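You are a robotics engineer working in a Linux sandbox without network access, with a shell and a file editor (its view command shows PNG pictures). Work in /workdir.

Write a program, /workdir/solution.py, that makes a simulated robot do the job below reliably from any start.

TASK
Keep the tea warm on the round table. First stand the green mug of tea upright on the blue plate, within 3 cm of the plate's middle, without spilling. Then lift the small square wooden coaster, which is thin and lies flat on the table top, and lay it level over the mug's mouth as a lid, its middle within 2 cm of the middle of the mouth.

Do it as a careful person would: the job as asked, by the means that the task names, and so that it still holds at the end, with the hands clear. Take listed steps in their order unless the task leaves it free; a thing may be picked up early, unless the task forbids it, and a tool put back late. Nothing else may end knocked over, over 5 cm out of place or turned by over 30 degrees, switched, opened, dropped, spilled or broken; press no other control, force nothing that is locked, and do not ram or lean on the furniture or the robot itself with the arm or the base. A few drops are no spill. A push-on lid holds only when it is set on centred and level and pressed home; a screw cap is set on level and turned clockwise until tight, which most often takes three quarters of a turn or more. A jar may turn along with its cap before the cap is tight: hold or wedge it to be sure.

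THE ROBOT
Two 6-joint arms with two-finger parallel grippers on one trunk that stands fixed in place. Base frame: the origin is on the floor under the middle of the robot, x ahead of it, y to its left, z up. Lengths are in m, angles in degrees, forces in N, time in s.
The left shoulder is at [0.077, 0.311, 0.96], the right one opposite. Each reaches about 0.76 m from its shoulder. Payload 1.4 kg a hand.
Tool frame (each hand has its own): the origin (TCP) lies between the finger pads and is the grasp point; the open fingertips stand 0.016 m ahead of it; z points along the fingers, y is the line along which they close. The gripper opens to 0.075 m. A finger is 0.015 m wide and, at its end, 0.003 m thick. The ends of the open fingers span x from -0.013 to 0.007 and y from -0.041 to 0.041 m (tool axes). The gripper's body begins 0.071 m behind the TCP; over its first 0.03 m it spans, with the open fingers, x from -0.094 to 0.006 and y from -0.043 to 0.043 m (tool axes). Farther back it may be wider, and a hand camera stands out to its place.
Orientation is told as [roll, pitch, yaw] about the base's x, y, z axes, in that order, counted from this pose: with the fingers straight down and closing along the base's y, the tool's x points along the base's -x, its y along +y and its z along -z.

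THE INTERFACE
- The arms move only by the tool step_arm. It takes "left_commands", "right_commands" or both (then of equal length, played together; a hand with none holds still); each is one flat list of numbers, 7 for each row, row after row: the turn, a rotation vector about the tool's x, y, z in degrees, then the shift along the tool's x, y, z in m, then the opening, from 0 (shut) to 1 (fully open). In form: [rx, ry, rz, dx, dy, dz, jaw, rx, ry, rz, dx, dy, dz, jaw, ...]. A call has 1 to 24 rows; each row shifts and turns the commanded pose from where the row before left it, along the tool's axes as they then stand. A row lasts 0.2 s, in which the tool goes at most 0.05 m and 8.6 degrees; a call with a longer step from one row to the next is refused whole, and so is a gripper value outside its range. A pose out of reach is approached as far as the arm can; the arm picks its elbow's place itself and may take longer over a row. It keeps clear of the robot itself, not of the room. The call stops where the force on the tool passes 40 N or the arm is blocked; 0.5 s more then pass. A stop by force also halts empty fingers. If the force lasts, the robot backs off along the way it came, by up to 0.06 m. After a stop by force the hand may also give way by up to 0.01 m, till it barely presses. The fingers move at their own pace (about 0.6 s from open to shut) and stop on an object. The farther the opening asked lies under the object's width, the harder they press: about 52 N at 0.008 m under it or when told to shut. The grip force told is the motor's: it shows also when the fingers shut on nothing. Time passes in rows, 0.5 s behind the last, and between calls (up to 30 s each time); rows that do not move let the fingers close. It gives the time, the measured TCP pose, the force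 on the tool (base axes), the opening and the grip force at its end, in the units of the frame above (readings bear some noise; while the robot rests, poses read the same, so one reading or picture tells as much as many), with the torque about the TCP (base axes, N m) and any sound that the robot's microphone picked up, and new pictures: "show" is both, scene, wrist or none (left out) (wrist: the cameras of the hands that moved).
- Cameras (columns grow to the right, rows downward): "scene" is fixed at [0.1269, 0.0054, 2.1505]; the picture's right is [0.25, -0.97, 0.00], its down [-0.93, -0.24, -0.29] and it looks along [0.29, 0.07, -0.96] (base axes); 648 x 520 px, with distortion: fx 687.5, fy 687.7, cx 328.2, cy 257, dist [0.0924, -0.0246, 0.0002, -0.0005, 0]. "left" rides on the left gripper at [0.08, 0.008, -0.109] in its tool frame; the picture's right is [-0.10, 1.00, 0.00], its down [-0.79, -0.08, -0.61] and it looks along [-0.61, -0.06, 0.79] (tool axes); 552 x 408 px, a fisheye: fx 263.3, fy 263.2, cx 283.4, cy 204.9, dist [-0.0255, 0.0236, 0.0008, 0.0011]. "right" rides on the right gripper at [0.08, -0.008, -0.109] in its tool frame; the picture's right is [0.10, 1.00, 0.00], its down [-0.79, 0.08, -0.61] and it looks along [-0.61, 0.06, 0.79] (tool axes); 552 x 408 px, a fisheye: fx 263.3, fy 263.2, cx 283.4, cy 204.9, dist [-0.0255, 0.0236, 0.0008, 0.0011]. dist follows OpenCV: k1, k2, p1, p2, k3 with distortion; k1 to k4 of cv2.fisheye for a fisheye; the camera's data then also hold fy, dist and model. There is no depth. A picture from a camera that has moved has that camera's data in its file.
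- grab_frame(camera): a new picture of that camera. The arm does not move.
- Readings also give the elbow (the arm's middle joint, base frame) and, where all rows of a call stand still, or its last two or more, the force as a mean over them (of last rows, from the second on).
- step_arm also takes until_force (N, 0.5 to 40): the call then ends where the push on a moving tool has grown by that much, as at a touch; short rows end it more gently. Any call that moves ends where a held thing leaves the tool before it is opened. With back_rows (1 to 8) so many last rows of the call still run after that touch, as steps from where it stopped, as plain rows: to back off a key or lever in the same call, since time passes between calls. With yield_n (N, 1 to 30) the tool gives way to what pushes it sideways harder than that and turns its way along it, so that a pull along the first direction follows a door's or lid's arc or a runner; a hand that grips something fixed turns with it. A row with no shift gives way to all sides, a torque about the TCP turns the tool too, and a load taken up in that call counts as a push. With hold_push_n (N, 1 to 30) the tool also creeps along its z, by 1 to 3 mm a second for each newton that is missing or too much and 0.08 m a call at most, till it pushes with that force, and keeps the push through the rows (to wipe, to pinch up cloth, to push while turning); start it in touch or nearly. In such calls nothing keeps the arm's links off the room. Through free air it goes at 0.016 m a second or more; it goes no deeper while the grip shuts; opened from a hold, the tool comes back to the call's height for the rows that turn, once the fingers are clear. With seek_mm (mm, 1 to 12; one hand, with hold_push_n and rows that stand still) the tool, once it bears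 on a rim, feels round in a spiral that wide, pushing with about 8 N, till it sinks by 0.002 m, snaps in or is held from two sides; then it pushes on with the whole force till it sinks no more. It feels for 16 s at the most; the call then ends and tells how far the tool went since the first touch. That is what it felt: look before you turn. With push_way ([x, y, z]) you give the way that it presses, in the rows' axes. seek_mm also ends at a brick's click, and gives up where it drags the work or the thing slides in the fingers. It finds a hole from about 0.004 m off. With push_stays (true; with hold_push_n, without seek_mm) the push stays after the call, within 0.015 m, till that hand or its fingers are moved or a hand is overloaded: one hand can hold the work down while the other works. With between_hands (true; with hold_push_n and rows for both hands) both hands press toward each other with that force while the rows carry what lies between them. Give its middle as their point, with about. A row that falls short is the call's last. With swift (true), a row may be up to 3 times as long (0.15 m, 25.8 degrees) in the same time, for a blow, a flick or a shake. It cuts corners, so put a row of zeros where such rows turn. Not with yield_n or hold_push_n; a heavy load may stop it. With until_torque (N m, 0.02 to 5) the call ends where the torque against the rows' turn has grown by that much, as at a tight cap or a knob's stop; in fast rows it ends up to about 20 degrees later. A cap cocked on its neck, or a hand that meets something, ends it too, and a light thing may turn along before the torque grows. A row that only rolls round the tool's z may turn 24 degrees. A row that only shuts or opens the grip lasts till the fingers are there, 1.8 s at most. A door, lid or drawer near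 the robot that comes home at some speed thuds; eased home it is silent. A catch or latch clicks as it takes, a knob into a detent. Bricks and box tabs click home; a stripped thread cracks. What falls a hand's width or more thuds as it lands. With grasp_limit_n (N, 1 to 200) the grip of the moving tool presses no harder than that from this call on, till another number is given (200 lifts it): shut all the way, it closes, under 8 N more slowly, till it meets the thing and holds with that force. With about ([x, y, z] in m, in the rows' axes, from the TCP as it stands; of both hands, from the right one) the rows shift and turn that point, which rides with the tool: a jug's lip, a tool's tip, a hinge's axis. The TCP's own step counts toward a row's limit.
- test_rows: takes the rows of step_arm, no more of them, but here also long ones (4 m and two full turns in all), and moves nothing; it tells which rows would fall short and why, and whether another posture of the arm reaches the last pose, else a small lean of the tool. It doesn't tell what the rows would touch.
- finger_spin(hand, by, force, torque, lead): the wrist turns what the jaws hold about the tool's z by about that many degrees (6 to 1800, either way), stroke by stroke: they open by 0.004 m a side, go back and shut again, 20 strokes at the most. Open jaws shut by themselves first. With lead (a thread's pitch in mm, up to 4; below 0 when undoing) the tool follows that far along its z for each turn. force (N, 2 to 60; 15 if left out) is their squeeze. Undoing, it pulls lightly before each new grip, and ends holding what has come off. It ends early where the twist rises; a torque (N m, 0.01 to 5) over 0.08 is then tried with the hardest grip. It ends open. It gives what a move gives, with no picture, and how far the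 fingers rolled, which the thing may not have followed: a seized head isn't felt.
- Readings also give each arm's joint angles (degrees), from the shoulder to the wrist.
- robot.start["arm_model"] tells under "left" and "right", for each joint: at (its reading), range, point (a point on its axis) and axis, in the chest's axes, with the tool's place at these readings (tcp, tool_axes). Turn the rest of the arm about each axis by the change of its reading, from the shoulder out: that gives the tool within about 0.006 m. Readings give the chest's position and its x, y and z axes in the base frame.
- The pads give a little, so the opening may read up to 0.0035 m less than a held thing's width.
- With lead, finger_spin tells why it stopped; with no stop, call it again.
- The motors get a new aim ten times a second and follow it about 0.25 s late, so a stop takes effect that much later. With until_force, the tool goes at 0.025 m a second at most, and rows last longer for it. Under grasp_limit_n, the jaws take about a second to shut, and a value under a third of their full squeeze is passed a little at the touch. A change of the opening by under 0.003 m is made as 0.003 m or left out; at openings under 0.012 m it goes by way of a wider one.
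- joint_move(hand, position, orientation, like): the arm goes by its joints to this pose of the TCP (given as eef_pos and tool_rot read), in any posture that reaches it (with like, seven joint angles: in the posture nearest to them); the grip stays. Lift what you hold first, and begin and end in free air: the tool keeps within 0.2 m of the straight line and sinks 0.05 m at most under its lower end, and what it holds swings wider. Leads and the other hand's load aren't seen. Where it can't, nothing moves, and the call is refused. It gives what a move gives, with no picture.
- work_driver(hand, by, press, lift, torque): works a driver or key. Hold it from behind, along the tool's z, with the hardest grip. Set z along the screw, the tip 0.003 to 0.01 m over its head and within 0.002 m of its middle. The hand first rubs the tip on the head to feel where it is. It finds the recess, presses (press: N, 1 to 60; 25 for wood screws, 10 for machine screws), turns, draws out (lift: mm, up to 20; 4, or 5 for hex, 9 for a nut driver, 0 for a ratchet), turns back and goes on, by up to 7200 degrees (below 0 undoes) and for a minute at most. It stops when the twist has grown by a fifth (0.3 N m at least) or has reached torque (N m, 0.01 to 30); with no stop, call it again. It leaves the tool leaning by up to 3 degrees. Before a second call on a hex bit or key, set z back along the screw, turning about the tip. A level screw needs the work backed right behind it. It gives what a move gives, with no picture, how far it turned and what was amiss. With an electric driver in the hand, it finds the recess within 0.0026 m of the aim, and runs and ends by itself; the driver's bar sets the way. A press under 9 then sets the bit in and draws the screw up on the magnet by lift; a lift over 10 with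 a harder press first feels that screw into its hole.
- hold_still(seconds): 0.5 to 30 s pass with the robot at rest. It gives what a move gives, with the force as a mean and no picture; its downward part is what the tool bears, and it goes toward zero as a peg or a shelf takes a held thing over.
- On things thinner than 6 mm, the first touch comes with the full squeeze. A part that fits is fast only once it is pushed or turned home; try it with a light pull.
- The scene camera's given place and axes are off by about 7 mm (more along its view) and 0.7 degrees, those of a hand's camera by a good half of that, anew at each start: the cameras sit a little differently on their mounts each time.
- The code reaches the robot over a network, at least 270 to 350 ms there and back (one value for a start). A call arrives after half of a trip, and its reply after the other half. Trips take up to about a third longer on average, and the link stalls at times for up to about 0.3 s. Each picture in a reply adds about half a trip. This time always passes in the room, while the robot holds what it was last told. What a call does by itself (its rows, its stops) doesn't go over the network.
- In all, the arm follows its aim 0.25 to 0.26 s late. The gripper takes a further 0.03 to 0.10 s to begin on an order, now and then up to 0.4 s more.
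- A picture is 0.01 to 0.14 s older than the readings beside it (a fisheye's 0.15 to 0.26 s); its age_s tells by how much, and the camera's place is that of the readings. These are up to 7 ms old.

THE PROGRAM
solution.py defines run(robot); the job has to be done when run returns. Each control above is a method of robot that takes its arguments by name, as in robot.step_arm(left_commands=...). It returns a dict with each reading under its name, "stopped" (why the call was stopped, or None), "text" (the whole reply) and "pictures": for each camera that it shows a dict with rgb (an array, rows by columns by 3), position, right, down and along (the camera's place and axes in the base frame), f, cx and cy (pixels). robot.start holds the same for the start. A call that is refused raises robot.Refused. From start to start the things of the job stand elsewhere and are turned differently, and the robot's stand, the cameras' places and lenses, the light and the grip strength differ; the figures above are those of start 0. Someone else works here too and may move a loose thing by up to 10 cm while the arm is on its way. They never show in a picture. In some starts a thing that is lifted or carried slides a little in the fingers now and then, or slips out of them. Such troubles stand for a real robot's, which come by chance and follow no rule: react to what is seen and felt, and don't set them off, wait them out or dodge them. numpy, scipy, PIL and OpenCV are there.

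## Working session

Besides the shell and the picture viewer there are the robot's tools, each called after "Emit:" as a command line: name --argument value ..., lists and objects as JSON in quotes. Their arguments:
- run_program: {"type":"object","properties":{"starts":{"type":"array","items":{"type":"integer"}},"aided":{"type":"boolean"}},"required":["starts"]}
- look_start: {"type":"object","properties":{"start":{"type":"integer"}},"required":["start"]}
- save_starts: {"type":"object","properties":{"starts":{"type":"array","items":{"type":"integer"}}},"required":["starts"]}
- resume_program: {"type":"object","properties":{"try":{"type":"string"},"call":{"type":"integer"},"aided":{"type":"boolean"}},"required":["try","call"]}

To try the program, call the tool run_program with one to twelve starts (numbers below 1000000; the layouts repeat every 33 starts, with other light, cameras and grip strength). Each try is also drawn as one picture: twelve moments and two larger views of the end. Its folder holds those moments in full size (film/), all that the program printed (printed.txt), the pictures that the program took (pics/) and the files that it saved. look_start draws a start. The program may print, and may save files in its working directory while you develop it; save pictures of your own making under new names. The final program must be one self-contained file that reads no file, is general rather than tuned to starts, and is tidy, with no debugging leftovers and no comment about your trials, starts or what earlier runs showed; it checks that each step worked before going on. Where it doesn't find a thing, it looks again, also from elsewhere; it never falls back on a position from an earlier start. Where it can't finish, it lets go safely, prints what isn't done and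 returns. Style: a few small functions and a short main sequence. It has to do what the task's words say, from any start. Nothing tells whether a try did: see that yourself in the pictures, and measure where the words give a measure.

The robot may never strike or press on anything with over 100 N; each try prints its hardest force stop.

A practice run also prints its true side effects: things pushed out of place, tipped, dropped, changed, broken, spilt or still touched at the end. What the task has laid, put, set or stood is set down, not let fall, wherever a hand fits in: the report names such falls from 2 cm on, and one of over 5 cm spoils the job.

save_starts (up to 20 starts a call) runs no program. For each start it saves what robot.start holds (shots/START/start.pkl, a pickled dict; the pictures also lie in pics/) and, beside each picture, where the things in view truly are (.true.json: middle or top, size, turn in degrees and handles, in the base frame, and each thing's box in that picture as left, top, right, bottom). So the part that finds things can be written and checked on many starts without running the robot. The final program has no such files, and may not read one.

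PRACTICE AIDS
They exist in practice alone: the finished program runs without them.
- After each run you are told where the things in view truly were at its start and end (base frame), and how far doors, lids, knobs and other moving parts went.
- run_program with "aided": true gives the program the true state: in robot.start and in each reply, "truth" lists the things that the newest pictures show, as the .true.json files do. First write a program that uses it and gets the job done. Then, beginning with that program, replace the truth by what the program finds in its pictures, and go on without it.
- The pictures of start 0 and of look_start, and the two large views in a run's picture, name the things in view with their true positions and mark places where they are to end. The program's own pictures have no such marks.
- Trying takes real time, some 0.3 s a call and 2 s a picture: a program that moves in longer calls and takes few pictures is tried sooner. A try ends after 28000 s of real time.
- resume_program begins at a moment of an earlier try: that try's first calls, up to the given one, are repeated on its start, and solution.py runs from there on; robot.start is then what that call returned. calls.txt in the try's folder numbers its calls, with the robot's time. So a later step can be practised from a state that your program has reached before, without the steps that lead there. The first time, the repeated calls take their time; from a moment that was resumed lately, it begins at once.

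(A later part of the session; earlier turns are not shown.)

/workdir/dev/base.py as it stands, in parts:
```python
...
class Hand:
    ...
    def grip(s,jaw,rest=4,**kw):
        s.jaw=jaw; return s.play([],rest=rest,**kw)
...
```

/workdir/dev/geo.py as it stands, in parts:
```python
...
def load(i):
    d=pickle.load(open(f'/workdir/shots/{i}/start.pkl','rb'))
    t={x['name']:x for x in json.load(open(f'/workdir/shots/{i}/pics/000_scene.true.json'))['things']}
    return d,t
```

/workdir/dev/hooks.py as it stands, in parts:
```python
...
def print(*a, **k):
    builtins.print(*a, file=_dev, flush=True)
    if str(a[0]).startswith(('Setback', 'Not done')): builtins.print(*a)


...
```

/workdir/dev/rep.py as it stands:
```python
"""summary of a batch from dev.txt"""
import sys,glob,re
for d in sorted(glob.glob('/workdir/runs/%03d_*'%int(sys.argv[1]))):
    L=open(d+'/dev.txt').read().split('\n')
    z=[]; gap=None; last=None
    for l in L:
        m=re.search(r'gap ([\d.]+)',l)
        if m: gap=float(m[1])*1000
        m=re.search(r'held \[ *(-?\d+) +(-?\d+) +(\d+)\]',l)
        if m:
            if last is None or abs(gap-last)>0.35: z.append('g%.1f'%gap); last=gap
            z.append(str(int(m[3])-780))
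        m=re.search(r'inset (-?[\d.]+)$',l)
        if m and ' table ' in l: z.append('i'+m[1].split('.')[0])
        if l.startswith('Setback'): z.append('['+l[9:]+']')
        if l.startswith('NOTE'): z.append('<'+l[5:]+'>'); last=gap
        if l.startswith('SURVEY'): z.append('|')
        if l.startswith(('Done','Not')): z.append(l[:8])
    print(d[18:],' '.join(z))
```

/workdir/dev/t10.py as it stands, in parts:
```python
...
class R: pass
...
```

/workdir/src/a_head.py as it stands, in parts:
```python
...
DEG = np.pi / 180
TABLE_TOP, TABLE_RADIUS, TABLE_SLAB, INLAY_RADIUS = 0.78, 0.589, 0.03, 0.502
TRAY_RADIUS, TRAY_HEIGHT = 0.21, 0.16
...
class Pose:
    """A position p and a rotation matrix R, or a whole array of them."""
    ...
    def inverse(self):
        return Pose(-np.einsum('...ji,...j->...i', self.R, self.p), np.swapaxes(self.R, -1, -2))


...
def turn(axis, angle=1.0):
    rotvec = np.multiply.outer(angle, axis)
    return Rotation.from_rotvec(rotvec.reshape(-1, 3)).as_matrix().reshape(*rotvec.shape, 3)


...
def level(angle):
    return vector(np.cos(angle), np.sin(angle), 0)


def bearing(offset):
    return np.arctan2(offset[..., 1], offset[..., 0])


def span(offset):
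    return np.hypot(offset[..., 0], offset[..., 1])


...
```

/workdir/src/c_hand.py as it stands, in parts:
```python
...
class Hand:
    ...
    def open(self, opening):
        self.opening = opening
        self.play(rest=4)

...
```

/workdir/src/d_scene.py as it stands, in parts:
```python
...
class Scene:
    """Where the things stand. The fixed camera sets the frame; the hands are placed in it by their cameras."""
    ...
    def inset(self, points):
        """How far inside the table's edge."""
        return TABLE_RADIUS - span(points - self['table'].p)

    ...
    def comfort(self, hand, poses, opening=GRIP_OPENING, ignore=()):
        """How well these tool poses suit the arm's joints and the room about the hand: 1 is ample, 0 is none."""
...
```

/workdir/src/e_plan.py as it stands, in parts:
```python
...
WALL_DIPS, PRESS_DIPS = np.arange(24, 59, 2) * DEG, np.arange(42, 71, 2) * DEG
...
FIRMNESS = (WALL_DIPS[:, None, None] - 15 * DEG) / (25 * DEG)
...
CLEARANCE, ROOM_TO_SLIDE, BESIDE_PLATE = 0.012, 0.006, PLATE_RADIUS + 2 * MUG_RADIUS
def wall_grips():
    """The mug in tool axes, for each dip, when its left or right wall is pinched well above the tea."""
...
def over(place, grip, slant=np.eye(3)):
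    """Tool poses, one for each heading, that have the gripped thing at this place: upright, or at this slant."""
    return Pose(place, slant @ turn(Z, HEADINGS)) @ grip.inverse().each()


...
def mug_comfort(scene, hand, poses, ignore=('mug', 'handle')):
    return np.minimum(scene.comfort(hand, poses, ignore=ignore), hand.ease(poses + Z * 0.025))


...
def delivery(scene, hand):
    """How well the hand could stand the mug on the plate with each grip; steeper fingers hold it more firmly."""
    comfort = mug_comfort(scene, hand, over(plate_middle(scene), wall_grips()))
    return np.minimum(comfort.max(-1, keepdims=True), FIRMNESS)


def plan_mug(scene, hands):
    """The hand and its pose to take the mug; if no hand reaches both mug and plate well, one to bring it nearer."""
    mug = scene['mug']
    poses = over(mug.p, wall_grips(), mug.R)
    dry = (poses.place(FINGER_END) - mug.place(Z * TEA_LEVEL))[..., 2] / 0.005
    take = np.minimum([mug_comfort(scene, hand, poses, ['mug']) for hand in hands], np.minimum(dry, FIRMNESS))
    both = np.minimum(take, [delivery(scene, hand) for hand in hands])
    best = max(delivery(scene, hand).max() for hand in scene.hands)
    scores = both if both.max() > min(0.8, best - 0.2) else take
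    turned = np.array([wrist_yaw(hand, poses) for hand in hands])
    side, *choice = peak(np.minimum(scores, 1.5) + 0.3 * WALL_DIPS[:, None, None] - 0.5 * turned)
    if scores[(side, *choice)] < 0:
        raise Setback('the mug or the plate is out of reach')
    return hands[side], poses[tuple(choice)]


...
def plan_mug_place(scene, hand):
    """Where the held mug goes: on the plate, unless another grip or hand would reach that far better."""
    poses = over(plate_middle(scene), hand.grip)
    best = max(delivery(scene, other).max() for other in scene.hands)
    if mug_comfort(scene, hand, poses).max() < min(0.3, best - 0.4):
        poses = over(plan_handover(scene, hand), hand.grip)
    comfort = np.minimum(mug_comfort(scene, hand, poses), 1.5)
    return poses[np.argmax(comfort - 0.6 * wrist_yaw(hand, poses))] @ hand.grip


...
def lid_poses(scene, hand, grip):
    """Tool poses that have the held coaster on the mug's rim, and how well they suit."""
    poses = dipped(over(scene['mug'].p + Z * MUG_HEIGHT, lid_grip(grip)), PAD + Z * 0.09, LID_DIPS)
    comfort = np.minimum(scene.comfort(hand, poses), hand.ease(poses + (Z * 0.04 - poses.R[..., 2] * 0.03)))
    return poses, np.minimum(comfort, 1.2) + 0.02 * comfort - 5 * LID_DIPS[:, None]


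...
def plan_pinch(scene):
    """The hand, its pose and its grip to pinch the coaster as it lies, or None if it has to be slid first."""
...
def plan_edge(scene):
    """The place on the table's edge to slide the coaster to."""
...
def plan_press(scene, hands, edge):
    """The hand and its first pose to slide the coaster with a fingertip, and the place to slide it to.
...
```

Emit:
run_program --starts '[103,104,105,106,108,116,118,128,129,131,163,141]'

```text
start 103: the program ran to its end; ended at 162 s after 90 calls; force stops 0; side effects: none; picture: runs/030_start103/film.png
truly, at the start (base frame, m): green mug middle [0.626, 0.216, 0.826], turned -90.0 degrees; waffle plate top [0.577, -0.002, 0.786], turned -87.0 degrees; wooden coaster middle [0.614, -0.174, 0.783], turned 92.0 degrees; side plate middle [0.577, -0.002, 0.79], turned -87.0 degrees
truly, at the end (base frame, m): green mug middle [0.58, -0.02, 0.832], turned -106.0 degrees; waffle plate top [0.577, -0.002, 0.786], turned -87.0 degrees; wooden coaster middle [0.582, 0.009, 0.881], turned 23.0 degrees
truly, parts that move: bamboo turntable turns from 0 (shut) to 360 (open) degrees: 0 at the start, 0 to 0 on the way, 0 at the end

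start 104: the program ran to its end; ended at 148 s after 84 calls; force stops 0; side effects: none; picture: runs/030_start104/film.png
truly, at the start (base frame, m): green mug middle [0.67, 0.139, 0.826], turned -90.0 degrees; waffle plate top [0.538, -0.058, 0.786], turned -3.0 degrees; wooden coaster middle [0.637, -0.294, 0.783], turned -28.0 degrees; side plate middle [0.538, -0.058, 0.79], turned -3.0 degrees
truly, at the end (base frame, m): green mug middle [0.537, -0.078, 0.832], turned -109.0 degrees; waffle plate top [0.538, -0.058, 0.786], turned -3.0 degrees; wooden coaster middle [0.539, -0.056, 0.881], turned -91.0 degrees
truly, parts that move: bamboo turntable turns from 0 (shut) to 360 (open) degrees: 0 at the start, 0 to 0 on the way, 0 at the end

start 105: the program ran to its end; ended at 153 s after 85 calls; force stops 0; side effects: none; picture: runs/030_start105/film.png
truly, at the start (base frame, m): green mug middle [0.6, 0.187, 0.826], turned -90.0 degrees; waffle plate top [0.539, -0.011, 0.786], turned 97.0 degrees; wooden coaster middle [0.586, -0.264, 0.783], turned -147.0 degrees; side plate middle [0.539, -0.011, 0.79], turned 97.0 degrees
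truly, at the end (base frame, m): green mug middle [0.537, -0.03, 0.832], turned -114.0 degrees; waffle plate top [0.539, -0.011, 0.786], turned 97.0 degrees; wooden coaster middle [0.539, -0.025, 0.881], turned -105.0 degrees
truly, parts that move: bamboo turntable turns from 0 (shut) to 360 (open) degrees: 0 at the start, 0 to 0 on the way, 0 at the end

start 106: the program ran to its end; ended at 148 s after 84 calls; force stops 0; side effects: none; picture: runs/030_start106/film.png
truly, at the start (base frame, m): green mug middle [0.622, 0.266, 0.826], turned -90.0 degrees; waffle plate top [0.516, 0.016, 0.786], turned 140.0 degrees; wooden coaster middle [0.582, -0.242, 0.783], turned -11.0 degrees; side plate middle [0.516, 0.016, 0.79], turned 140.0 degrees
truly, at the end (base frame, m): green mug middle [0.51, -0.004, 0.832], turned -119.0 degrees; waffle plate top [0.516, 0.016, 0.786], turned 140.0 degrees; wooden coaster middle [0.517, 0.025, 0.881], turned -90.0 degrees
truly, parts that move: bamboo turntable turns from 0 (shut) to 360 (open) degrees: 0 at the start, 0 to 0 on the way, 0 at the end

start 108: the program ran to its end; ended at 203 s after 112 calls; force stops 0; side effects: none; picture: runs/030_start108/film.png
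truly, at the start (base frame, m): green mug middle [0.642, 0.15, 0.826], turned -90.0 degrees; waffle plate top [0.73, -0.082, 0.786], turned -100.0 degrees; wooden coaster middle [0.573, -0.295, 0.783], turned 173.0 degrees
truly, at the end (base frame, m): green mug middle [0.733, -0.101, 0.832], turned -97.0 degrees; waffle plate top [0.73, -0.082, 0.786], turned -100.0 degrees; wooden coaster middle [0.729, -0.078, 0.881], turned 110.0 degrees
truly, parts that move: bamboo turntable turns from 0 (shut) to 360 (open) degrees: 0 at the start, 0 to 0 on the way, 0 at the end

start 116: the program ran to its end; ended at 1056 s after 598 calls; force stops 0; side effects: none; picture: runs/030_start116/film.png
truly, at the start (base frame, m): green mug middle [0.607, 0.138, 0.826], turned -90.0 degrees; waffle plate top [0.65, -0.07, 0.786], turned -90.0 degrees; wooden coaster middle [0.667, -0.251, 0.783], turned -146.0 degrees; side plate middle [0.65, -0.07, 0.79], turned -90.0 degrees
truly, at the end (base frame, m): green mug middle [0.604, 0.09, 0.826], turned -65.0 degrees; waffle plate top [0.65, -0.07, 0.786], turned -90.0 degrees; wooden coaster middle [0.667, -0.251, 0.783], turned -146.0 degrees
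Not done: the mug on the plate, and the lid on the mug.

start 118: the program ran to its end; ended at 186 s after 102 calls; force stops 0; side effects: none; picture: runs/030_start118/film.png
truly, at the start (base frame, m): green mug middle [0.511, 0.195, 0.826], turned -90.0 degrees; waffle plate top [0.616, -0.098, 0.786], turned -97.0 degrees; wooden coaster middle [0.565, -0.284, 0.783], turned -87.0 degrees; side plate middle [0.616, -0.098, 0.79], turned -97.0 degrees
truly, at the end (base frame, m): green mug middle [0.611, -0.111, 0.832], turned -122.0 degrees; waffle plate top [0.616, -0.098, 0.786], turned -97.0 degrees; wooden coaster middle [0.615, -0.089, 0.881], turned -160.0 degrees
truly, parts that move: bamboo turntable turns from 0 (shut) to 360 (open) degrees: 0 at the start, 0 to 0 on the way, 0 at the end
Setback: the right hand doesn't see the coaster where it was

start 128: the program ran to its end; ended at 200 s after 112 calls; force stops 0; side effects: none; picture: runs/030_start128/film.png
truly, at the start (base frame, m): green mug middle [0.613, 0.167, 0.826], turned -90.0 degrees; waffle plate top [0.644, -0.11, 0.786], turned -71.0 degrees; wooden coaster middle [0.689, -0.34, 0.783], turned -1.0 degrees; side plate middle [0.644, -0.11, 0.79], turned -71.0 degrees
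truly, at the end (base frame, m): green mug middle [0.641, -0.12, 0.832], turned -125.0 degrees; waffle plate top [0.644, -0.11, 0.786], turned -71.0 degrees; wooden coaster middle [0.645, -0.098, 0.881], turned -53.0 degrees
truly, parts that move: bamboo turntable turns from 0 (shut) to 360 (open) degrees: 0 at the start, 0 to 0 on the way, 0 at the end

start 129: the program ran to its end; ended at 162 s after 92 calls; force stops 0; side effects: none; picture: runs/030_start129/film.png
truly, at the start (base frame, m): green mug middle [0.684, 0.172, 0.826], turned -90.0 degrees; waffle plate top [0.553, -0.082, 0.786], turned 93.0 degrees; wooden coaster middle [0.635, -0.292, 0.783], turned 151.0 degrees; side plate middle [0.553, -0.082, 0.79], turned 93.0 degrees
truly, at the end (base frame, m): green mug middle [0.548, -0.104, 0.832], turned -115.0 degrees; waffle plate top [0.553, -0.082, 0.786], turned 93.0 degrees; wooden coaster middle [0.55, -0.079, 0.881], turned 79.0 degrees
truly, parts that move: bamboo turntable turns from 0 (shut) to 360 (open) degrees: 0 at the start, 0 to 0 on the way, 0 at the end

start 131: the program ran to its end; ended at 156 s after 84 calls; force stops 0; side effects: none; picture: runs/030_start131/film.png
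truly, at the start (base frame, m): green mug middle [0.548, 0.157, 0.826], turned -90.0 degrees; waffle plate top [0.545, -0.067, 0.786], turned 75.0 degrees; wooden coaster middle [0.571, -0.275, 0.783], turned 157.0 degrees; side plate middle [0.545, -0.067, 0.79], turned 75.0 degrees
truly, at the end (base frame, m): green mug middle [0.545, -0.085, 0.832], turned -107.0 degrees; waffle plate top [0.545, -0.067, 0.786], turned 75.0 degrees; wooden coaster middle [0.539, -0.06, 0.881], turned 71.0 degrees
truly, parts that move: bamboo turntable turns from 0 (shut) to 360 (open) degrees: 0 at the start, 0 to 0 on the way, 0 at the end

start 163: the program ran to its end; ended at 200 s after 111 calls; force stops 0; side effects: none; picture: runs/030_start163/film.png
truly, at the start (base frame, m): green mug middle [0.648, 0.232, 0.826], turned -90.0 degrees; waffle plate top [0.691, -0.048, 0.786], turned 165.0 degrees; wooden coaster middle [0.663, -0.248, 0.783], turned 59.0 degrees
truly, at the end (base frame, m): green mug middle [0.687, -0.061, 0.832], turned -107.0 degrees; waffle plate top [0.691, -0.048, 0.786], turned 165.0 degrees; wooden coaster middle [0.686, -0.036, 0.881], turned 4.0 degrees
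truly, parts that move: bamboo turntable turns from 0 (shut) to 360 (open) degrees: 0 at the start, 0 to 0 on the way, 0 at the end

start 141: the program ran to its end; ended at 246 s after 139 calls; force stops 0; side effects: none; picture: runs/030_start141/film.png
truly, at the start (base frame, m): green mug middle [0.642, 0.15, 0.826], turned -90.0 degrees; waffle plate top [0.73, -0.082, 0.786], turned -100.0 degrees; wooden coaster middle [0.573, -0.295, 0.783], turned 173.0 degrees
truly, at the end (base frame, m): green mug middle [0.73, -0.094, 0.832], turned -102.0 degrees; waffle plate top [0.73, -0.082, 0.786], turned -100.0 degrees; wooden coaster middle [0.728, -0.071, 0.881], turned 110.0 degrees
truly, parts that move: bamboo turntable turns from 0 (shut) to 360 (open) degrees: 0 at the start, 0 to 0 on the way, 0 at the end
```

```bash
cd /workdir; python3 dev/rep.py 30 | cut -c1-900; grep -v "^ *[0-9]* t.* picture" runs/030_start116/dev.txt | cut -c1-300 | sed -n 7,75p
```

```text
start103 | <dip 54 gap 0.0068> 5 19 10 4 13 21 20 9 | <press dip 60> i130 i71 i36 i28 | g4.6 56 130 128 110 99 | Done: th
start104 | <dip 47 gap 0.0080> 11 12 10 19 16 10 | <press dip 59> i74 i35 i25 | g4.5 55 141 130 111 101 | Done: th
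start105 | <dip 58 gap 0.0074> 5 15 13 g7.0 15 9 | <press dip 60> i110 i52 i29 i23 i20 | g4.5 59 145 128 109 98 | Done: th
start106 | <dip 59 gap 0.0077> 11 11 21 18 9 | <press dip 60> i72 i30 i29 i25 | g4.7 56 135 129 114 100 | Done: th
start108 | <dip 52 gap 0.0072> 8 20 11 g3.6 10 12 | <dip 27 gap 0.0083> 5 10 11 g7.6 11 17 9 | <press dip 60> i40 i26 | g4.3 60 142 125 105 109 98 | Done: th
start116 | <dip 58 gap 0.0065> 7 13 g5.8 9 3 | <dip 58 gap 0.0058> 6 14 15 0 | <dip 58 gap 0.0056> 7 9 0 | <dip 58 gap 0.0061> 10 14 0 | <dip 58 gap 0.0061> 10 11 1 | <dip 58 gap 0.0061> 5 9 18 g5.4 7 1 | <lean [618  98 780] [0. 0.] 104/134 103/133 31/125 29/125 true tilt None> <dip 58 gap 0.0061> 9 13 13 0 | <dip 58 gap 0.0061> 13 13 0 | <dip 58 gap 0.0072> 12 10 0 | <dip 58 gap 0.0070> 13 9 0 | <dip 57 gap 0.0074> 7 11 17 0 | <dip 58 gap 0.0077> 6 11 12 0 | <dip 57 gap 0.0079> 13 18 9 3 | <dip 58 gap 0.0077> 9 9 0 | <dip 58 gap 0.0077> 4 11 23 10 3 | <lean [619  98 780] [0. 0.] 106/133 105/132 30/126 29/125 true tilt None> <dip 58 gap 0.0077> 6 13 14 0 | <dip 58 gap 0.0077> 11 12 0 | <dip 58 gap 0.0077> 7 14 17 11 1 | <dip 58 gap 0.0076> 7 9 0 | <dip 57 gap 0.0079> 18 17 8 3 | <dip 58 gap 0.0077> 8 10 0 | <dip 58 gap 0.0077> 10 11 g7.2 2 | <lean [620  98 780] [0. 0.] 102/133 103/134 28
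start118 | <dip 35 gap 0.0068> 5 8 9 10 23 19 8 | [the right hand doesn't see the coaster where it was] | <press dip 60> i157 i104 i48 i33 i25 | g4.4 59 139 126 109 100 | Done: th
start128 | <dip 57 gap 0.0076> 1 17 12 13 2 | <lean [559  72 780] [0. 0.] 115/130 108/130 20/126 24/128 true tilt None> <dip 53 gap 0.0065> 21 8 22 16 9 | <press dip 53> i81 i34 i31 i25 | g4.6 61 145 126 114 101 | Done: th
start129 | <dip 45 gap 0.0071> 4 22 10 5 6 7 g6.5 20 20 10 | <press dip 60> i75 i30 i25 | g4.4 58 146 124 112 99 | Done: th
start131 | <dip 54 gap 0.0072> 10 10 16 19 8 | <press dip 60> i83 i34 i31 i28 | g4.6 64 153 127 112 101 | Done: th
start141 | <dip 52 gap 0.0071> 6 g12.6 13 g4.4 4 11 11 3 | <dip 52 gap 0.0065> 3 22 7 8 g6.1 12 16 4 | <dip 28 gap 0.0075> 3 6 9 22 8 | <press dip 60> i41 i27 | g4.4 61 141 123 109 98 | Done: th
start163 | <dip 56 gap 0.0077> 8 15 11 14 g7.3 3 | <lean [584  66 780] [0. 0.] 74/110 75/110 23/111 20/111 true tilt None> <dip 37 gap 0.0080> 4 15 19 8 | <press dip 58> i78 i36 i28 | g4.6 56 138 120 132 109 99 | Done: th
SURVEY {'table': ([1077, -82, 780], 0), 'plate': ([667, -75, 780], 0), 'mug': ([624, 151, 780], -90), 'coaster': ([682, -256, 780], 33)} inset 157 t269/306 p90/90 m35/36 c51/52
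  8 t20 l travel/drive/drive [595 190 973] miss [-3 -1  7] F [-7.1, 2.3, -3.3] gap 0.0400 trim [0. 0. 0. 0. 0. 0.]  q [-11.8  41.9 -37.2 140.6   0.7  -1. ]
   look 009_left mug err [17 -6  1] [ 2.  -1.3 -1. ] chg [17 -6  1] miss [14 -7  8] [ 1.8 -2.1 -1.6] t193/285 p79/79 m98/121 c28/34|t193/286 p79/79 m100/120 c28/34  
 10 t23 l travel/drive/drive [607 191 943] miss [0 1 3] F [-8.3, 0.7, -3.5] gap 0.0400 trim [0. 0. 0. 0. 0. 0.]  q [-10.6  43.1 -33.2 138.5  -0.7  -2.2]
   look 011_left mug err [17 -7  1] [ 2.  -1.3 -1.2] chg [ 1 -1  0] miss [1 0 3] [ 0.4 -0.6 -0.3] t192/255 p78/78 m107/140 c27/34|t191/255 p78/78 m110/140 c27/34  
 12 t26 l move/drive/drive [616 188 909] miss [0 1 0] F [-6.6, 0.8, 0.0] gap 0.0400 trim [0. 0. 0. 0. 0. 0.]  q [-10.5  46.2 -30.9 133.7  -0.9  -2.5]
   look 013_left mug err [17 -7  2] [ 2.  -1.2 -1.2] chg [0 0 0] miss [0 1 0] [ 0.2  0.2 -0.1] t182/239 p73/73 m99/135 c25/34|t182/239 p73/73 m100/135 c25/34  
 14 t30 l move/drive/drive [630 185 858] miss [0 0 1] F [1.8, -0.3, 1.7] gap 0.0400 trim [-0.  -0.   0.1 -0.1 -0.  -0.1]  q [-10.6  51.9 -29.3 126.3  -1.   -2.5]
   look 015_left mug err [17 -7  1] [ 2.1 -1.2 -1.3] chg [0 0 0] miss [0 0 1] [ 0.1 -0.1 -0.1] t155/198 p63/63 m81/112 c21/35|t155/198 p63/63 m80/112 c21/35  
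 16 t33 l pinch/pinch/open [631 186 857] miss [1 1 0] F [3.3, -0.7, 2.2] gap 0.0065 trim [-0.  -0.   0.1 -0.1 -0.  -0.1]  q [-10.5  51.8 -29.  125.7  -0.7  -2.4]
 17 t34 l pinch/pinch/relax [631 187 857] miss [0 1 0] F [-0.1, 0.6, 0.3] gap 0.0065 trim [0. 0. 0. 0. 0. 0.]  q [-10.4  51.9 -29.2 125.8  -0.7  -2.3]
 18 t36 l move/drive/drive [631 186 858] miss [0 0 1] F [-3.4, 0.1, -4.7] gap 0.0065 trim [0. 0. 0. 0. 0. 0.]  q [-10.5  51.6 -28.8 125.5  -0.7  -2.4]
NOTE dip 58 gap 0.0065
 19 t37 l move_mug/drive/drive [627 187 866] miss [-4  1 -3] F [7.3, -1.6, -5.7] gap 0.0065 trim [0. 0. 0. 0. 0. 0.]  q [-10.5  50.5 -28.7 127.1  -0.8  -2.4]
   look 020_left plate err [17 -7 -1] [ 2.3 -0.9 -1. ] chg [ 0  0 -2] miss [-4  1 -6] [0.3 0.7 0.2] t163/205 p61/61 c21/35|t163/205 p61/61 c21/35|m65/96|m65/96|m59/104|m60/104|m33/63|m34/63 held [619 150 787] tilt [0.9 0.4] grip [ 41 -39  64] 
 21 t40 l move/drive/drive [632 189 870] miss [1 1 2] F [12.3, -2.8, -4.3] gap 0.0065 trim [-0.   0.3 -0.7  0.3  0.  -0. ]  q [-10.5  50.3 -29.4 126.6  -0.1  -1.6]
   look 022_left plate err [16 -8 -1] [ 2.2 -1.  -0.8] chg [-1 -1  0] miss [ 0 -1  1] [-0.1 -0.3  0.1] t159/201 p62/59 c22/35|t160/202 p62/59 c22/35|m70/96|m70/96|m61/104|m61/104|m35/64|m35/64 held [626 151 793] tilt [-0.7  0.2] grip [ 41 -39  64] 
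 23 t43 l move_mug/drive/drive [630 134 871] miss [0 0 2] F [-1.0, 0.3, -3.7] gap 0.0058 trim [-0.1  0.3 -0.6  0.2  0.1 -0.1]  q [-15.9  53.6 -35.6 129.4   0.6  -2.1]
   look 024_left plate err [17 -6  0] [ 2.2 -1.3 -0.9] chg [1 2 1] miss [1 0 3] [ 0.1 -0.8  0.2] t202/239 p52/52 c25/37|t201/240 p52/52 c25/37|m71/101|m70/101|m28/97|m64/109|m31/65|m32/66 held [619 101 789] tilt [ 0.7 -1.1] grip [ 48 -38  67] 
 25 t46 l move/drive/drive [630 135 866] miss [-1  1  2] F [1.7, -0.3, -1.1] gap 0.0056 trim [-0.   0.5 -0.9  0.5 -0.2  0. ]  q [-16.   53.9 -34.9 128.7   0.6  -2.2]
 26 t47 l move/drive/drive [630 136 865] miss [0 1 1] F [5.2, -0.7, 1.8] gap 0.0056 trim [-0.   0.5 -0.9  0.5 -0.2  0. ]  q [-16.   53.9 -34.7 128.5   0.7  -2. ]
   look 027_left plate err [17 -7  1] [ 2.1 -1.4 -1. ] chg [0 0 1] miss [0 1 2] [ 0.1  0.1 -0. ] t201/233 p52/52 c23/37|t201/233 p52/52 c23/37|m68/101|m68/101|m63/109|m63/109|m32/64|m32/64 held [618 102 783] tilt [ 1. -1.] grip [ 47 -38  67] 
 28 t50 l set_down/let_go/relax [630 136 866] miss [0 1 0] F [4.1, -1.4, 0.8] gap 0.0054 trim [0. 0. 0. 0. 0. 0.]  q [-15.9  53.6 -34.1 128.1   0.8  -2.1]
 29 t53 l set_down/let_go/open [630 136 866] miss [-1  0  0] F [-0.1, 0.5, -0.6] gap 0.0403 trim [0. 0. 0. 0. 0. 0.]  q [-16.   53.6 -34.  128.    0.8  -2.1]
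 30 t55 l move/drive/drive [612 140 932] miss [1 1 1] F [-0.2, 0.4, -2.9] gap 0.0403 trim [0. 0. 0. 0. 0. 0.]  q [-16.1  46.8 -36.6 137.1   0.8  -2.1]
 31 t59 l travel/drive/drive [ 330  431 1033] miss [0 1 3] F [0.0, 0.7, 0.7] gap 0.0403 trim [0. 0. 0. 0. 0. 0.]  q [ 37.3  -6.8  10.3 158.5 -26.7  51.4]
SURVEY {'table': ([1077, -82, 780], 0), 'plate': ([667, -75, 780], 0), 'mug': ([618, 103, 780], -93), 'coaster': ([682, -256, 780], 33)} inset 157 m33/36 p90/90 m33/36 c51/52
 33 t64 l travel/drive/drive [598 144 971] miss [ 0 -1  3] F [-4.6, 1.5, -1.5] gap 0.0403 trim [0. 0. 0. 0. 0. 0.]  q [-15.   44.9 -42.6 146.   -3.1   0.6]
   look 034_left mug err [17 -6  1] [ 2.  -1.5 -1.2] chg [0 0 0] miss [ 0 -1  3] [-0.2 -0.5 -0.3] t236/340 p65/76 m108/134 c28/35|t236/340 p66/76 m108/134 c28/35  
 35 t68 l travel/drive/drive [606 143 945] miss [0 0 4] F [3.4, -1.4, 1.5] gap 0.0403 trim [0. 0. 0. 0. 0. 0.]  q [-15.1  46.4 -39.3 141.3  -3.    0.4]
   look 036_left mug err [17 -6  1] [ 2.  -1.5 -1.2] chg [0 0 0] miss [0 0 4] [-0.1 -0.4 -0.1] t237/328 p64/76 m95/140 c27/35|t237/328 p64/76 m95/140 c27/35  
 37 t71 l move/drive/drive [616 141 911] miss [1 1 2] F [-2.6, 1.1, 1.8] gap 0.0403 trim [0. 0. 0. 0. 0. 0.]  q [-15.   49.4 -36.9 136.   -3.    0.4]
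   look 038_left mug err [17 -6  1] [ 2.  -1.5 -1.2] chg [0 0 0] miss [1 0 2] [-0.1 -0.3 -0.1] t236/307 p61/76 m94/137 c26/35|t235/308 p61/76 m98/137 c26/35  
 39 t74 l move/drive/drive [629 137 858] miss [0 1 1] F [0.1, 0.5, 2.6] gap 0.0403 trim [-0.1  0.   0.1  0.   0.  -0.1]  q [-15.   54.8 -34.8 128.6  -2.9   0.4]
   look 040_left mug err [17 -6  1] [ 2.  -1.4 -1.2] chg [0 0 0] miss [0 1 1] [-0.  -0.1 -0.1] t188/223 p47/62 m69/111 c22/36|t188/223 p47/62 m69/111 c22/36  
 41 t78 l pinch/pinch/open [630 138 858] miss [1 2 0] F [0.5, -0.4, 2.2] gap 0.0058 trim [-0.1  0.1 -0.   0.1  0.1 -0.1]  q [-15.1  54.9 -34.8 128.4  -2.3   0.5]
 42 t79 l pinch/pinch/relax [630 140 858] miss [0 1 1] F [2.3, -0.5, 0.7] gap 0.0058 trim [0. 0. 0. 0. 0. 0.]  q [-14.9  54.8 -34.7 128.3  -2.4   0.7]
 43 t80 l move/drive/drive [629 137 860] miss [-1 -1  2] F [8.8, -2.4, -3.6] gap 0.0058 trim [0. 0. 0. 0. 0. 0.]  q [-15.2  54.7 -35.1 129.   -2.2   0.5]
NOTE dip 58 gap 0.0058
 44 t81 l move_mug/drive/drive [625 139 865] miss [-4  1 -5] F [0.5, 0.6, -7.2] gap 0.0058 trim [0. 0. 0. 0. 0. 0.]  q [-15.2  54.7 -36.4 131.5  -2.2   0.5]
   look 045_left plate err [17 -5 -1] [ 2.3 -1.2 -1.1] chg [ 1  1 -2] miss [-3  3 -7] [0.6 1.3 0.1] t208/247 p46/46 c24/36|t207/247 p46/46 c24/36|m63/96|m64/96|m39/102|m57/104|m33/64|m33/64 held [612 105 786] tilt [ 2.  -0.2] grip [ 41 -39  64] 
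 46 t84 l move/drive/drive [630 140 871] miss [1 1 2] F [9.5, -1.8, -3.2] gap 0.0058 trim [-0.  -0.1 -0.1 -0.2  0.  -0. ]  q [-15.4  53.2 -35.  129.5  -1.1   0.7]
   look 047_left plate err [17 -5 -1] [ 2.2 -1.1 -0.9] chg [0 0 0] miss [1 1 2] [0.  0.2 0.4] t198/241 p49/50 c23/36|t198/241 p49/50 c23/36|m69/96|m70/96|m36/102|m62/104|m33/64|m33/64 held [619 105 794] tilt [-0.1 -0.1] grip [ 41 -39  64] 
 48 t87 l move_mug/drive/drive [627 135 871] miss [-2  0  2] F [-0.2, 0.8, -3.2] gap 0.0058 trim [-0.  -0.3  0.3 -0.6 -0.   0. ]  q [-16.3  53.4 -35.5 130.2   0.6  -2.1]
   look 049_left plate err [17 -5  0] [ 2.2 -1.2 -1. ] chg [0 0 1] miss [-2  0  3] [ 0.   0.1 -0.2] t204/240 p50/50 c26/37|t204/240 p50/50 c26/37|m70/96|m72/96|m61/103|m61/103|m34/64|m35/64 held [618  99 795] tilt [-0.   0.1] grip [ 41 -39  64] 
 50 t90 l move/drive/drive [627 135 857] miss [0 1 0] F [2.7, -1.0, -1.6] gap 0.0058 trim [-0.  -0.1  0.2 -0.7 -0.   0. ]  q [-16.3  53.5 -32.2 126.6   0.6  -2.2]
 51 t92 l move/drive/drive [627 134 857] miss [-1  0  0] F [6.6, -1.8, 2.1] gap 0.0058 trim [-0.  -0.1  0.2 -0.7 -0.   0. ]  q [-16.4  53.8 -32.9 127.2   0.9  -2.1]
   look 052_left plate err [17 -6  1] [ 2.1 -1.4 -1.1] chg [ 0 -1  1] miss [0 0 0] [ 0.1 -0.   0. ] t198/229 p50/50 c23/36|t198/229 p50/50 c23/36|m61/96|m61/96|m50/104|m51/104|m30/64|m31/64 held [618  99 780] tilt [ 0.  -0.3] grip [ 41 -39  64] 
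 53 t94 l set_down/let_go/relax [627 135 858] miss [0 1 0] F [8.9, -3.4, 0.2] gap 0.0058 trim [0. 0. 0. 0. 0. 0.]  q [-16.4  53.7 -32.7 127.2   1.   -2.1]
 54 t97 l set_down/let_go/open [627 135 858] miss [0 1 0] F [0.3, 0.8, 0.2] gap 0.0398 trim [0. 0. 0. 0. 0. 0.]  q [-16.3  53.9 -32.9 127.4   1.   -2.1]
 55 t99 l move/drive/drive [609 139 921] miss [ 0  1 -1] F [0.4, 0.0, -2.4] gap 0.0398 trim [0. 0. 0. 0. 0. 0.]  q [-16.4  46.5 -33.9 135.4   0.9  -2. ]
 56 t103 l travel/drive/drive [ 331  432 1033] miss [1 2 3] F [-0.1, -0.6, 0.2] gap 0.0398 trim [0. 0. 0. 0. 0. 0.]  q [ 36.9  -6.4  10.  158.6 -26.1  51.1]
SURVEY {'table': ([1077, -82, 780], 0), 'plate': ([667, -75, 780], 0), 'mug': ([617, 99, 780], -87), 'coaster': ([682, -256, 780], 33)} inset 157 m33/36 p90/90 m33/36 c51/52
 58 t108 l travel/drive/drive [595 141 974] miss [-1 -1  6] F [-3.5, 0.7, -1.7] gap 0.0398 trim [0. 0. 0. 0. 0. 0.]  q [-15.7  44.  -41.7 145.8  -2.4  -0.7]
   look 059_left mug err [17 -6  1] [ 2.  -1.5 -1.1] chg [ 0 -1  0] miss [-2 -2  5] [-0.3 -0.6 -0.4] t239/343 p67/77 m102/133 c29/35|t239/343 p67/77 m101/133 c29/35  
 60 t112 l travel/drive/drive [603 139 944] miss [-1  0  3] F [-5.0, 1.8, -2.2] gap 0.0398 trim [0. 0. 0. 0. 0. 0.]  q [-15.6  46.  -38.4 140.9  -2.3  -0.8]
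   look 061_left mug err [17 -7  1] [ 2.  -1.6 -1.1] chg [ 0 -1  0] miss [-1 -1  4] [-0.1 -0.4 -0.2] t238/329 p66/78 m96/140 c29/35|t238/329 p65/78 m98/140 c29/35  
 62 t115 l move/drive/drive [612 136 909] miss [-1 -1  0] F [0.6, -0.3, 1.9] gap 0.0398 trim [0. 0. 0. 0. 0. 0.]  q [-15.6  48.6 -35.3 135.3  -2.2  -1.1]
   look 063_left mug err [17 -6  1] [ 2.  -1.4 -1.2] chg [0 1 0] miss [-1  0  1] [-0.1 -0.1 -0.1] t238/308 p62/76 m93/134 c27/36|t239/307 p62/76 m92/134 c26/36  
 64 t118 l move/drive/drive [626 132 859] miss [-1  0  2] F [-4.2, 0.6, 1.3] gap 0.0398 trim [ 0.1  0.2 -0.4  0.3 -0.   0.1]  q [-15.7  54.5 -34.5 128.8  -2.1  -1.1]
   look 065_left mug err [16 -6  1] [ 2.  -1.4 -1.2] chg [-1  0  0] miss [-1  0  2] [-0.1  0.1 -0.1] t194/226 p50/64 m76/113 c23/36|t194/226 p50/64 m76/113 c23/36  
 66 t121 l pinch/pinch/open [626 134 859] miss [-1  1  2] F [-0.4, 0.7, 2.3] gap 0.0056 trim [ 0.1  0.3 -0.4  0.2  0.   0. ]  q [-15.6  54.6 -34.7 129.   -1.6  -1. ]
 67 t122 l pinch/pinch/relax [626 134 860] miss [0 0 0] F [5.6, -1.5, 0.9] gap 0.0056 trim [0. 0. 0. 0. 0. 0.]  q [-15.6  54.4 -34.4 128.8  -1.6  -0.9]
 68 t124 l move/drive/drive [627 133 861] miss [ 1 -1  2] F [-10.5, 1.9, -5.3] gap 0.0056 trim [0. 0. 0. 0. 0. 0.]  q [-15.7  54.8 -35.6 129.6  -1.7  -1. ]
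NOTE dip 58 gap 0.0056
 69 t125 l move_mug/drive/drive [625 135 868] miss [-2  1 -1] F [-2.2, 1.0, -6.9] gap 0.0056 trim [0. 0. 0. 0. 0. 0.]  q [-15.6  54.6 -37.  131.8  -1.5  -1. ]
   look 070_left plate err [17 -6 -1] [ 2.3 -1.2 -1.1] chg [ 1  0 -2] miss [-1  2 -3] [0.6 0.7 0.2] t205/244 p49/49 c24/36|t205/244 p49/49 c24/36|m70/97|m71/97|m36/102|m57/105|m31/63|m31/63 held [615 100 787] tilt [ 0.9 -0.3] grip [ 41 -38  67] 
 71 t128 l move_mug/drive/drive [628 135 868] miss [-1  1 -2] F [7.2, -1.2, -5.5] gap 0.0056 trim [-0.  -0.  -0.  -0.2 -0.1 -0. ]  q [-15.8  54.4 -36.9 131.4  -0.5  -2.3]
   look 072_left plate err [18 -5 -1] [ 2.3 -1.2 -1.1] chg [0 1 0] miss [-1  2 -3] [ 0.3  0.3 -0.1] t203/239 p50/50 c23/37|t203/239 p50/50 c23/37|m68/97|m68/96|m39/103|m58/105|m30/64|m31/64 held [618 100 789] tilt [0.5 0.1] grip [ 41 -38  67] 
```

View /workdir/runs/030_start116/film.png

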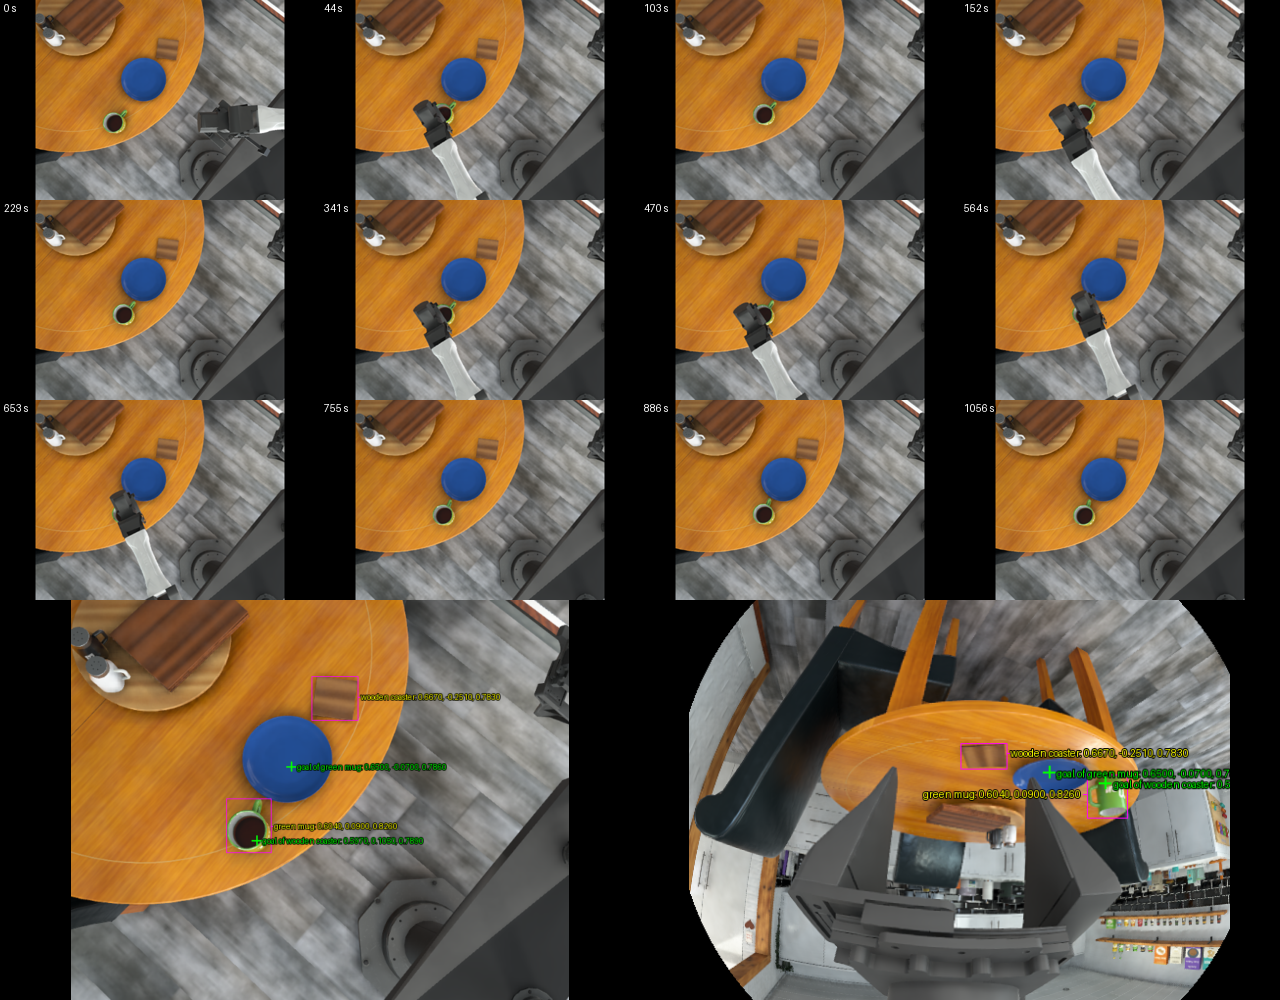

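```bash
cd /workdir; cat dev/t10.py; cat > dev/t40.py <<'E'
import sys; sys.path.insert(0,'/workdir/dev')
from lib import *
np.set_printoptions(precision=2,suppress=True,linewidth=220)
def mkhand(side,ep=(0,0,0),er=(0,0,0)):
    h=Hand.__new__(Hand); h.side=side; h.outward=1 if side=='left' else -1
    h.base=np.array([0.06,0.3*h.outward,0.96]); h.error=Pose(np.array(ep)/1000,turn(np.array(er)*DEG)); h.held=h.grip=None
    return h
def mkscene(t,hands):
    sc=Scene.__new__(Scene); sc.hands=hands; sc.lidded=False
    sc.things={k:Pose(np.array(p)/1000,turn(Z,y*DEG)) for k,(p,y) in t.items()}
    return sc
if __name__=='__main__':
    t={'table': ([1077, -82, 780], 0), 'plate': ([667, -75, 780], 0), 'mug': ([617, 99, 780], -87), 'coaster': ([682, -256, 780], 33)}
    l,r=mkhand('left',(17,-6,1),(2,-1.4,-1.2)),mkhand('right')
    sc=mkscene(t,[l,r]); mug=sc['mug']
    poses=over(mug.p,wall_grips(),mug.R)
    print('dips ',WALL_DIPS/DEG)
    for h in (l,r):
        take=np.minimum(mug_comfort(sc,h,poses,['mug']),FIRMNESS); d=delivery(sc,h)
        print(h.side,'take',take.max(-1).T,'deliver',d[...,0].T,sep='\n')
    h,g=plan_mug(sc,sc.hands); print(h.side,-np.arcsin(g.R[2,2])/DEG)
E
python3 dev/t40.py
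```

```text
import sys,time,pickle; sys.path.insert(0,'dev')
from geo import load
exec(''.join(open('src/'+f).read() for f in ('a_head.py','b_vision.py','c_hand.py','d_scene.py','e_plan.py')))
np.set_printoptions(precision=3,suppress=True,linewidth=200)
tab=pickle.load(open('dev/tab.pkl','rb'))
class R: pass
def att(p):
    z=p.R[:,2]; return np.round([bearing(z)/DEG,-np.arcsin(z[2])/DEG,np.arctan2(p.R[2,1],-p.R[2,0])/DEG]).astype(int)
def mk(i):
    r=R(); r.start,T=load(i); s=Scene(r); co=T['wooden coaster']
    s.things={'table':Pose(np.r_[tab[i][:2],TABLE_TOP]),'plate':Pose(np.r_[T['waffle plate']['top'][:2],TABLE_TOP]),
      'mug':Pose(np.r_[np.array(T['green mug']['centre'][:2])+[0,0.018],TABLE_TOP],turn(Z,-90*DEG)),'coaster':Pose(np.r_[co['centre'][:2],TABLE_TOP],turn(Z,co['yaw']*DEG))}
    return s
if __name__=='__main__':
  for i in map(int,sys.argv[1:]) if sys.argv[1:] else range(33):
    s=mk(i); t0=time.time(); out=f'{i:2d} '
    try:
        for k in range(3):
            h,p=plan_mug(s,s.hands); h.grip=p.inverse()@s['mug']; d=plan_mug_place(s,h); q=d@h.grip.inverse()
            out+=f"{h.side[0]}{att(p)[:2]}>{att(q)[0]} {s.comfort(h,p,ignore=['mug']):.1f}/{s.comfort(h,q,ignore=['mug','handle']):.1f} "
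            s.things['mug']=d
            if span(d.p-s['plate'].p)<0.01: break
        e=plan_edge(s); h,p,gl=plan_press(s,s.hands,e)
        out+=f"| edge {e[:2]} m{s.inset(e)*1000:.0f} d{span(e-s['coaster'].p):.2f} {h.side[0]}{att(p)} {h.ease(p):.1f}"
        s.things['coaster']=Pose(e,s['coaster'].R); h,p,g=plan_pinch(s); ps,c=lid_poses(s,h,g); q=ps[peak(c)]
        out+=f" | {h.side[0]}{att(p)} {s.comfort(h,p):.1f} q{np.round(h.joints(p)[0][3:5]/DEG)} > {att(q)[:2]} {c.max():.1f} q{np.round(h.joints(q)[0][3:5]/DEG)}"
    except Exception as e: out+=repr(e)
    print(out,'%.1fs'%(time.time()-t0))
dips  [24. 26. 28. 30. 32. 34. 36. 38. 40. 42. 44. 46. 48. 50. 52. 54. 56. 58.]
left
take
[[0.36 0.44 0.52 0.6  0.68 0.76 0.84 0.92 1.   1.08 1.16 1.24 1.32 1.4  1.48 1.56 1.64 1.72]
 [0.36 0.44 0.52 0.6  0.68 0.76 0.84 0.92 1.   1.08 1.16 1.24 1.32 1.4  1.48 1.56 1.64 1.72]]
deliver
[[ 0.36  0.44  0.52  0.6   0.68  0.34 -0.12 -0.6  -1.09 -1.58 -2.08 -2.59 -3.1  -3.59 -4.1  -4.61 -5.12 -5.63]
 [ 0.36  0.44  0.52  0.6   0.68  0.52  0.05 -0.42 -0.9  -1.4  -1.9  -2.4  -2.92 -3.42 -3.93 -4.44 -4.95 -5.46]]
right
take
[[ 0.36  0.44  0.52  0.6   0.68  0.76  0.75  0.28 -0.2  -0.69 -1.19 -1.69 -2.2  -2.7  -3.21 -3.72 -4.23 -4.74]
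 [ 0.36  0.44  0.52  0.6   0.68  0.76  0.68  0.28 -0.2  -0.69 -1.19 -1.69 -2.2  -2.7  -3.21 -3.72 -4.23 -4.74]]
deliver
[[ 0.36  0.44  0.52  0.6   0.68  0.76  0.84  0.92  1.    1.08  1.15  0.64  0.13 -0.37 -0.88 -1.39 -1.91 -2.43]
 [ 0.36  0.44  0.52  0.6   0.68  0.76  0.84  0.92  1.    1.08  1.16  0.64  0.13 -0.37 -0.88 -1.39 -1.9  -2.43]]
left 57.99999999999998
```

```bash
cd /workdir; cp -r src old/src_030; python3 - <<'E'
import sys; sys.path.insert(0,'/workdir/dev'); from sub import sub
sub('src/e_plan.py',
('''def plan_mug(scene, hands):
    """The hand and its pose to take the mug; if no hand reaches both mug and plate well, one to bring it nearer."""
''','''def demand(scene):
    """How well one grip has to suit both the mug and the plate. Else the mug is brought nearer first."""
    near = span(scene['mug'].p - scene['plate'].p) < BESIDE_PLATE + 0.04
    return min(0.3 if near else 0.8, max(delivery(scene, hand).max() for hand in scene.hands) - 0.2)


def plan_mug(scene, hands):
    """The hand and its pose to take the mug."""
'''),
('''    best = max(delivery(scene, hand).max() for hand in scene.hands)
    scores = both if both.max() > min(0.8, best - 0.2) else take
''','''    scores = both if both.max() > demand(scene) else take
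'''),
('''    best = max(delivery(scene, other).max() for other in scene.hands)
    if mug_comfort(scene, hand, poses).max() < min(0.3, best - 0.4):
''','''    if mug_comfort(scene, hand, poses).max() < demand(scene) - 0.5:
'''))
E
cat > dev/t41.py <<'E'
"""the planning chain on perturbed layouts"""
import sys; sys.path.insert(0,'/workdir/dev')
from t40 import *
from geo import load
tab=pickle.load(open('/workdir/dev/tab.pkl','rb'))
@functools.lru_cache(None)
def layout(i):
    T=load(i)[1]; co=T['wooden coaster']
    return {'table':Pose(np.r_[tab[i][:2],TABLE_TOP]),'plate':Pose(np.r_[T['waffle plate']['top'][:2],TABLE_TOP]),
      'mug':Pose(np.r_[np.array(T['green mug']['centre'][:2])+[0,0.018],TABLE_TOP],turn(Z,-90*DEG)),'coaster':Pose(np.r_[co['centre'][:2],TABLE_TOP],turn(Z,co['yaw']*DEG))}
dip=lambda p:round(-np.arcsin(p.R[2,2])/DEG)
def shove(sc,name,rng):
    rad={'mug':0.06,'plate':0.1,'coaster':0.06}
    for _ in range(50):
        p=sc[name].p+rng.uniform(0.04,0.1)*level(rng.uniform(0,7))
        if sc.inset(p)>rad[name] and span(p-sc['table'].p)>TRAY_RADIUS+rad[name] and all(span(p-sc[o].p)>rad[o]+rad[name] for o in rad if o!=name):
            sc.things[name]=Pose(p,sc[name].R); return
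def chain(i,seed,moved,lid=True):
    rng=np.random.default_rng([i,seed]); off=np.r_[rng.normal(0,0.012,2),0]
    hs=[mkhand('left'),mkhand('right')]; sc=mkscene({},hs); sc.things={k:v+off for k,v in layout(i).items()}
    errs={h.side:Pose(off+rng.normal(0,0.005,3),turn(rng.normal(0,1.6,3)*DEG)) for h in hs}
    out=''; 
    if moved in('mug','plate'): shove(sc,moved,rng)
    try:
        for k in range(6):
            h,p=plan_mug(sc,hs); h.error=errs[h.side]; h,p=plan_mug(sc,[h])
            h.grip=Pose(rng.normal(0,0.001,3),turn(rng.normal(0,0.7,3)*DEG))@p.inverse()@sc['mug']; h.held='mug'
            d=plan_mug_place(sc,h); c=mug_comfort(sc,h,d@h.grip.inverse()); h.held=None
            out+='%s%d/%.1f '%(h.side[0],dip(p),c)
            sc.things['mug']=d+np.r_[rng.normal(0,0.003,2),0]
            if sc.plated: break
        else: return out+'LOOP'
        if not lid: return out
        if moved=='coaster': shove(sc,moved,rng)
        for k in range(6):
            if plan_pinch(sc): break
            e=plan_edge(sc); h,p,gl=plan_press(sc,hs,e); h.error=errs[h.side]; h,p,gl=plan_press(sc,[h],e)
            out+='| %s%d d%.2f '%(h.side[0],dip(p),span(gl-sc['coaster'].p))
            n=rng.normal(0,0.004,2); inw=level(bearing(sc['table'].p-gl))
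            sc.things['coaster']=Pose(gl+inw*rng.uniform(-0.001,0.003)+np.cross(Z,inw)*n[0],sc['coaster'].R@turn(Z,rng.normal(0,4)*DEG))
        else: return out+'LOOP'
        h,p,g=plan_pinch(sc); h.error=errs[h.side]; h.held='coaster'; h.grip=g
        out+='| pinch %s %.1f lay %.1f'%(h.side[0],sc.comfort(h,p),lid_poses(sc,h,g)[1].max())
    except Setback as e: out+='SETBACK '+str(e)
    return out
if __name__=='__main__':
    moved,n,lid=sys.argv[1],int(sys.argv[2]),int(sys.argv[3])
    for i in range(33):
        for s in range(n): print(i,s,chain(i,s,moved,lid),flush=True)
E
export OMP_NUM_THREADS=1 OPENBLAS_NUM_THREADS=1
(timeout 550 python3 dev/t41.py none 12 0 > dev/mc_none.txt; timeout 300 python3 dev/t41.py mug 8 0 > dev/mc_mug.txt) & timeout 560 python3 dev/t41.py coaster 8 1 > dev/mc_co.txt; wait; wc -l dev/mc_*.txt; grep -E "LOOP|SETB" dev/mc_*.txt
```

```text
  264 dev/mc_co.txt
  264 dev/mc_mug.txt
  396 dev/mc_none.txt
  924 total
dev/mc_mug.txt:9 2 SETBACK the mug or the plate is out of reach
```

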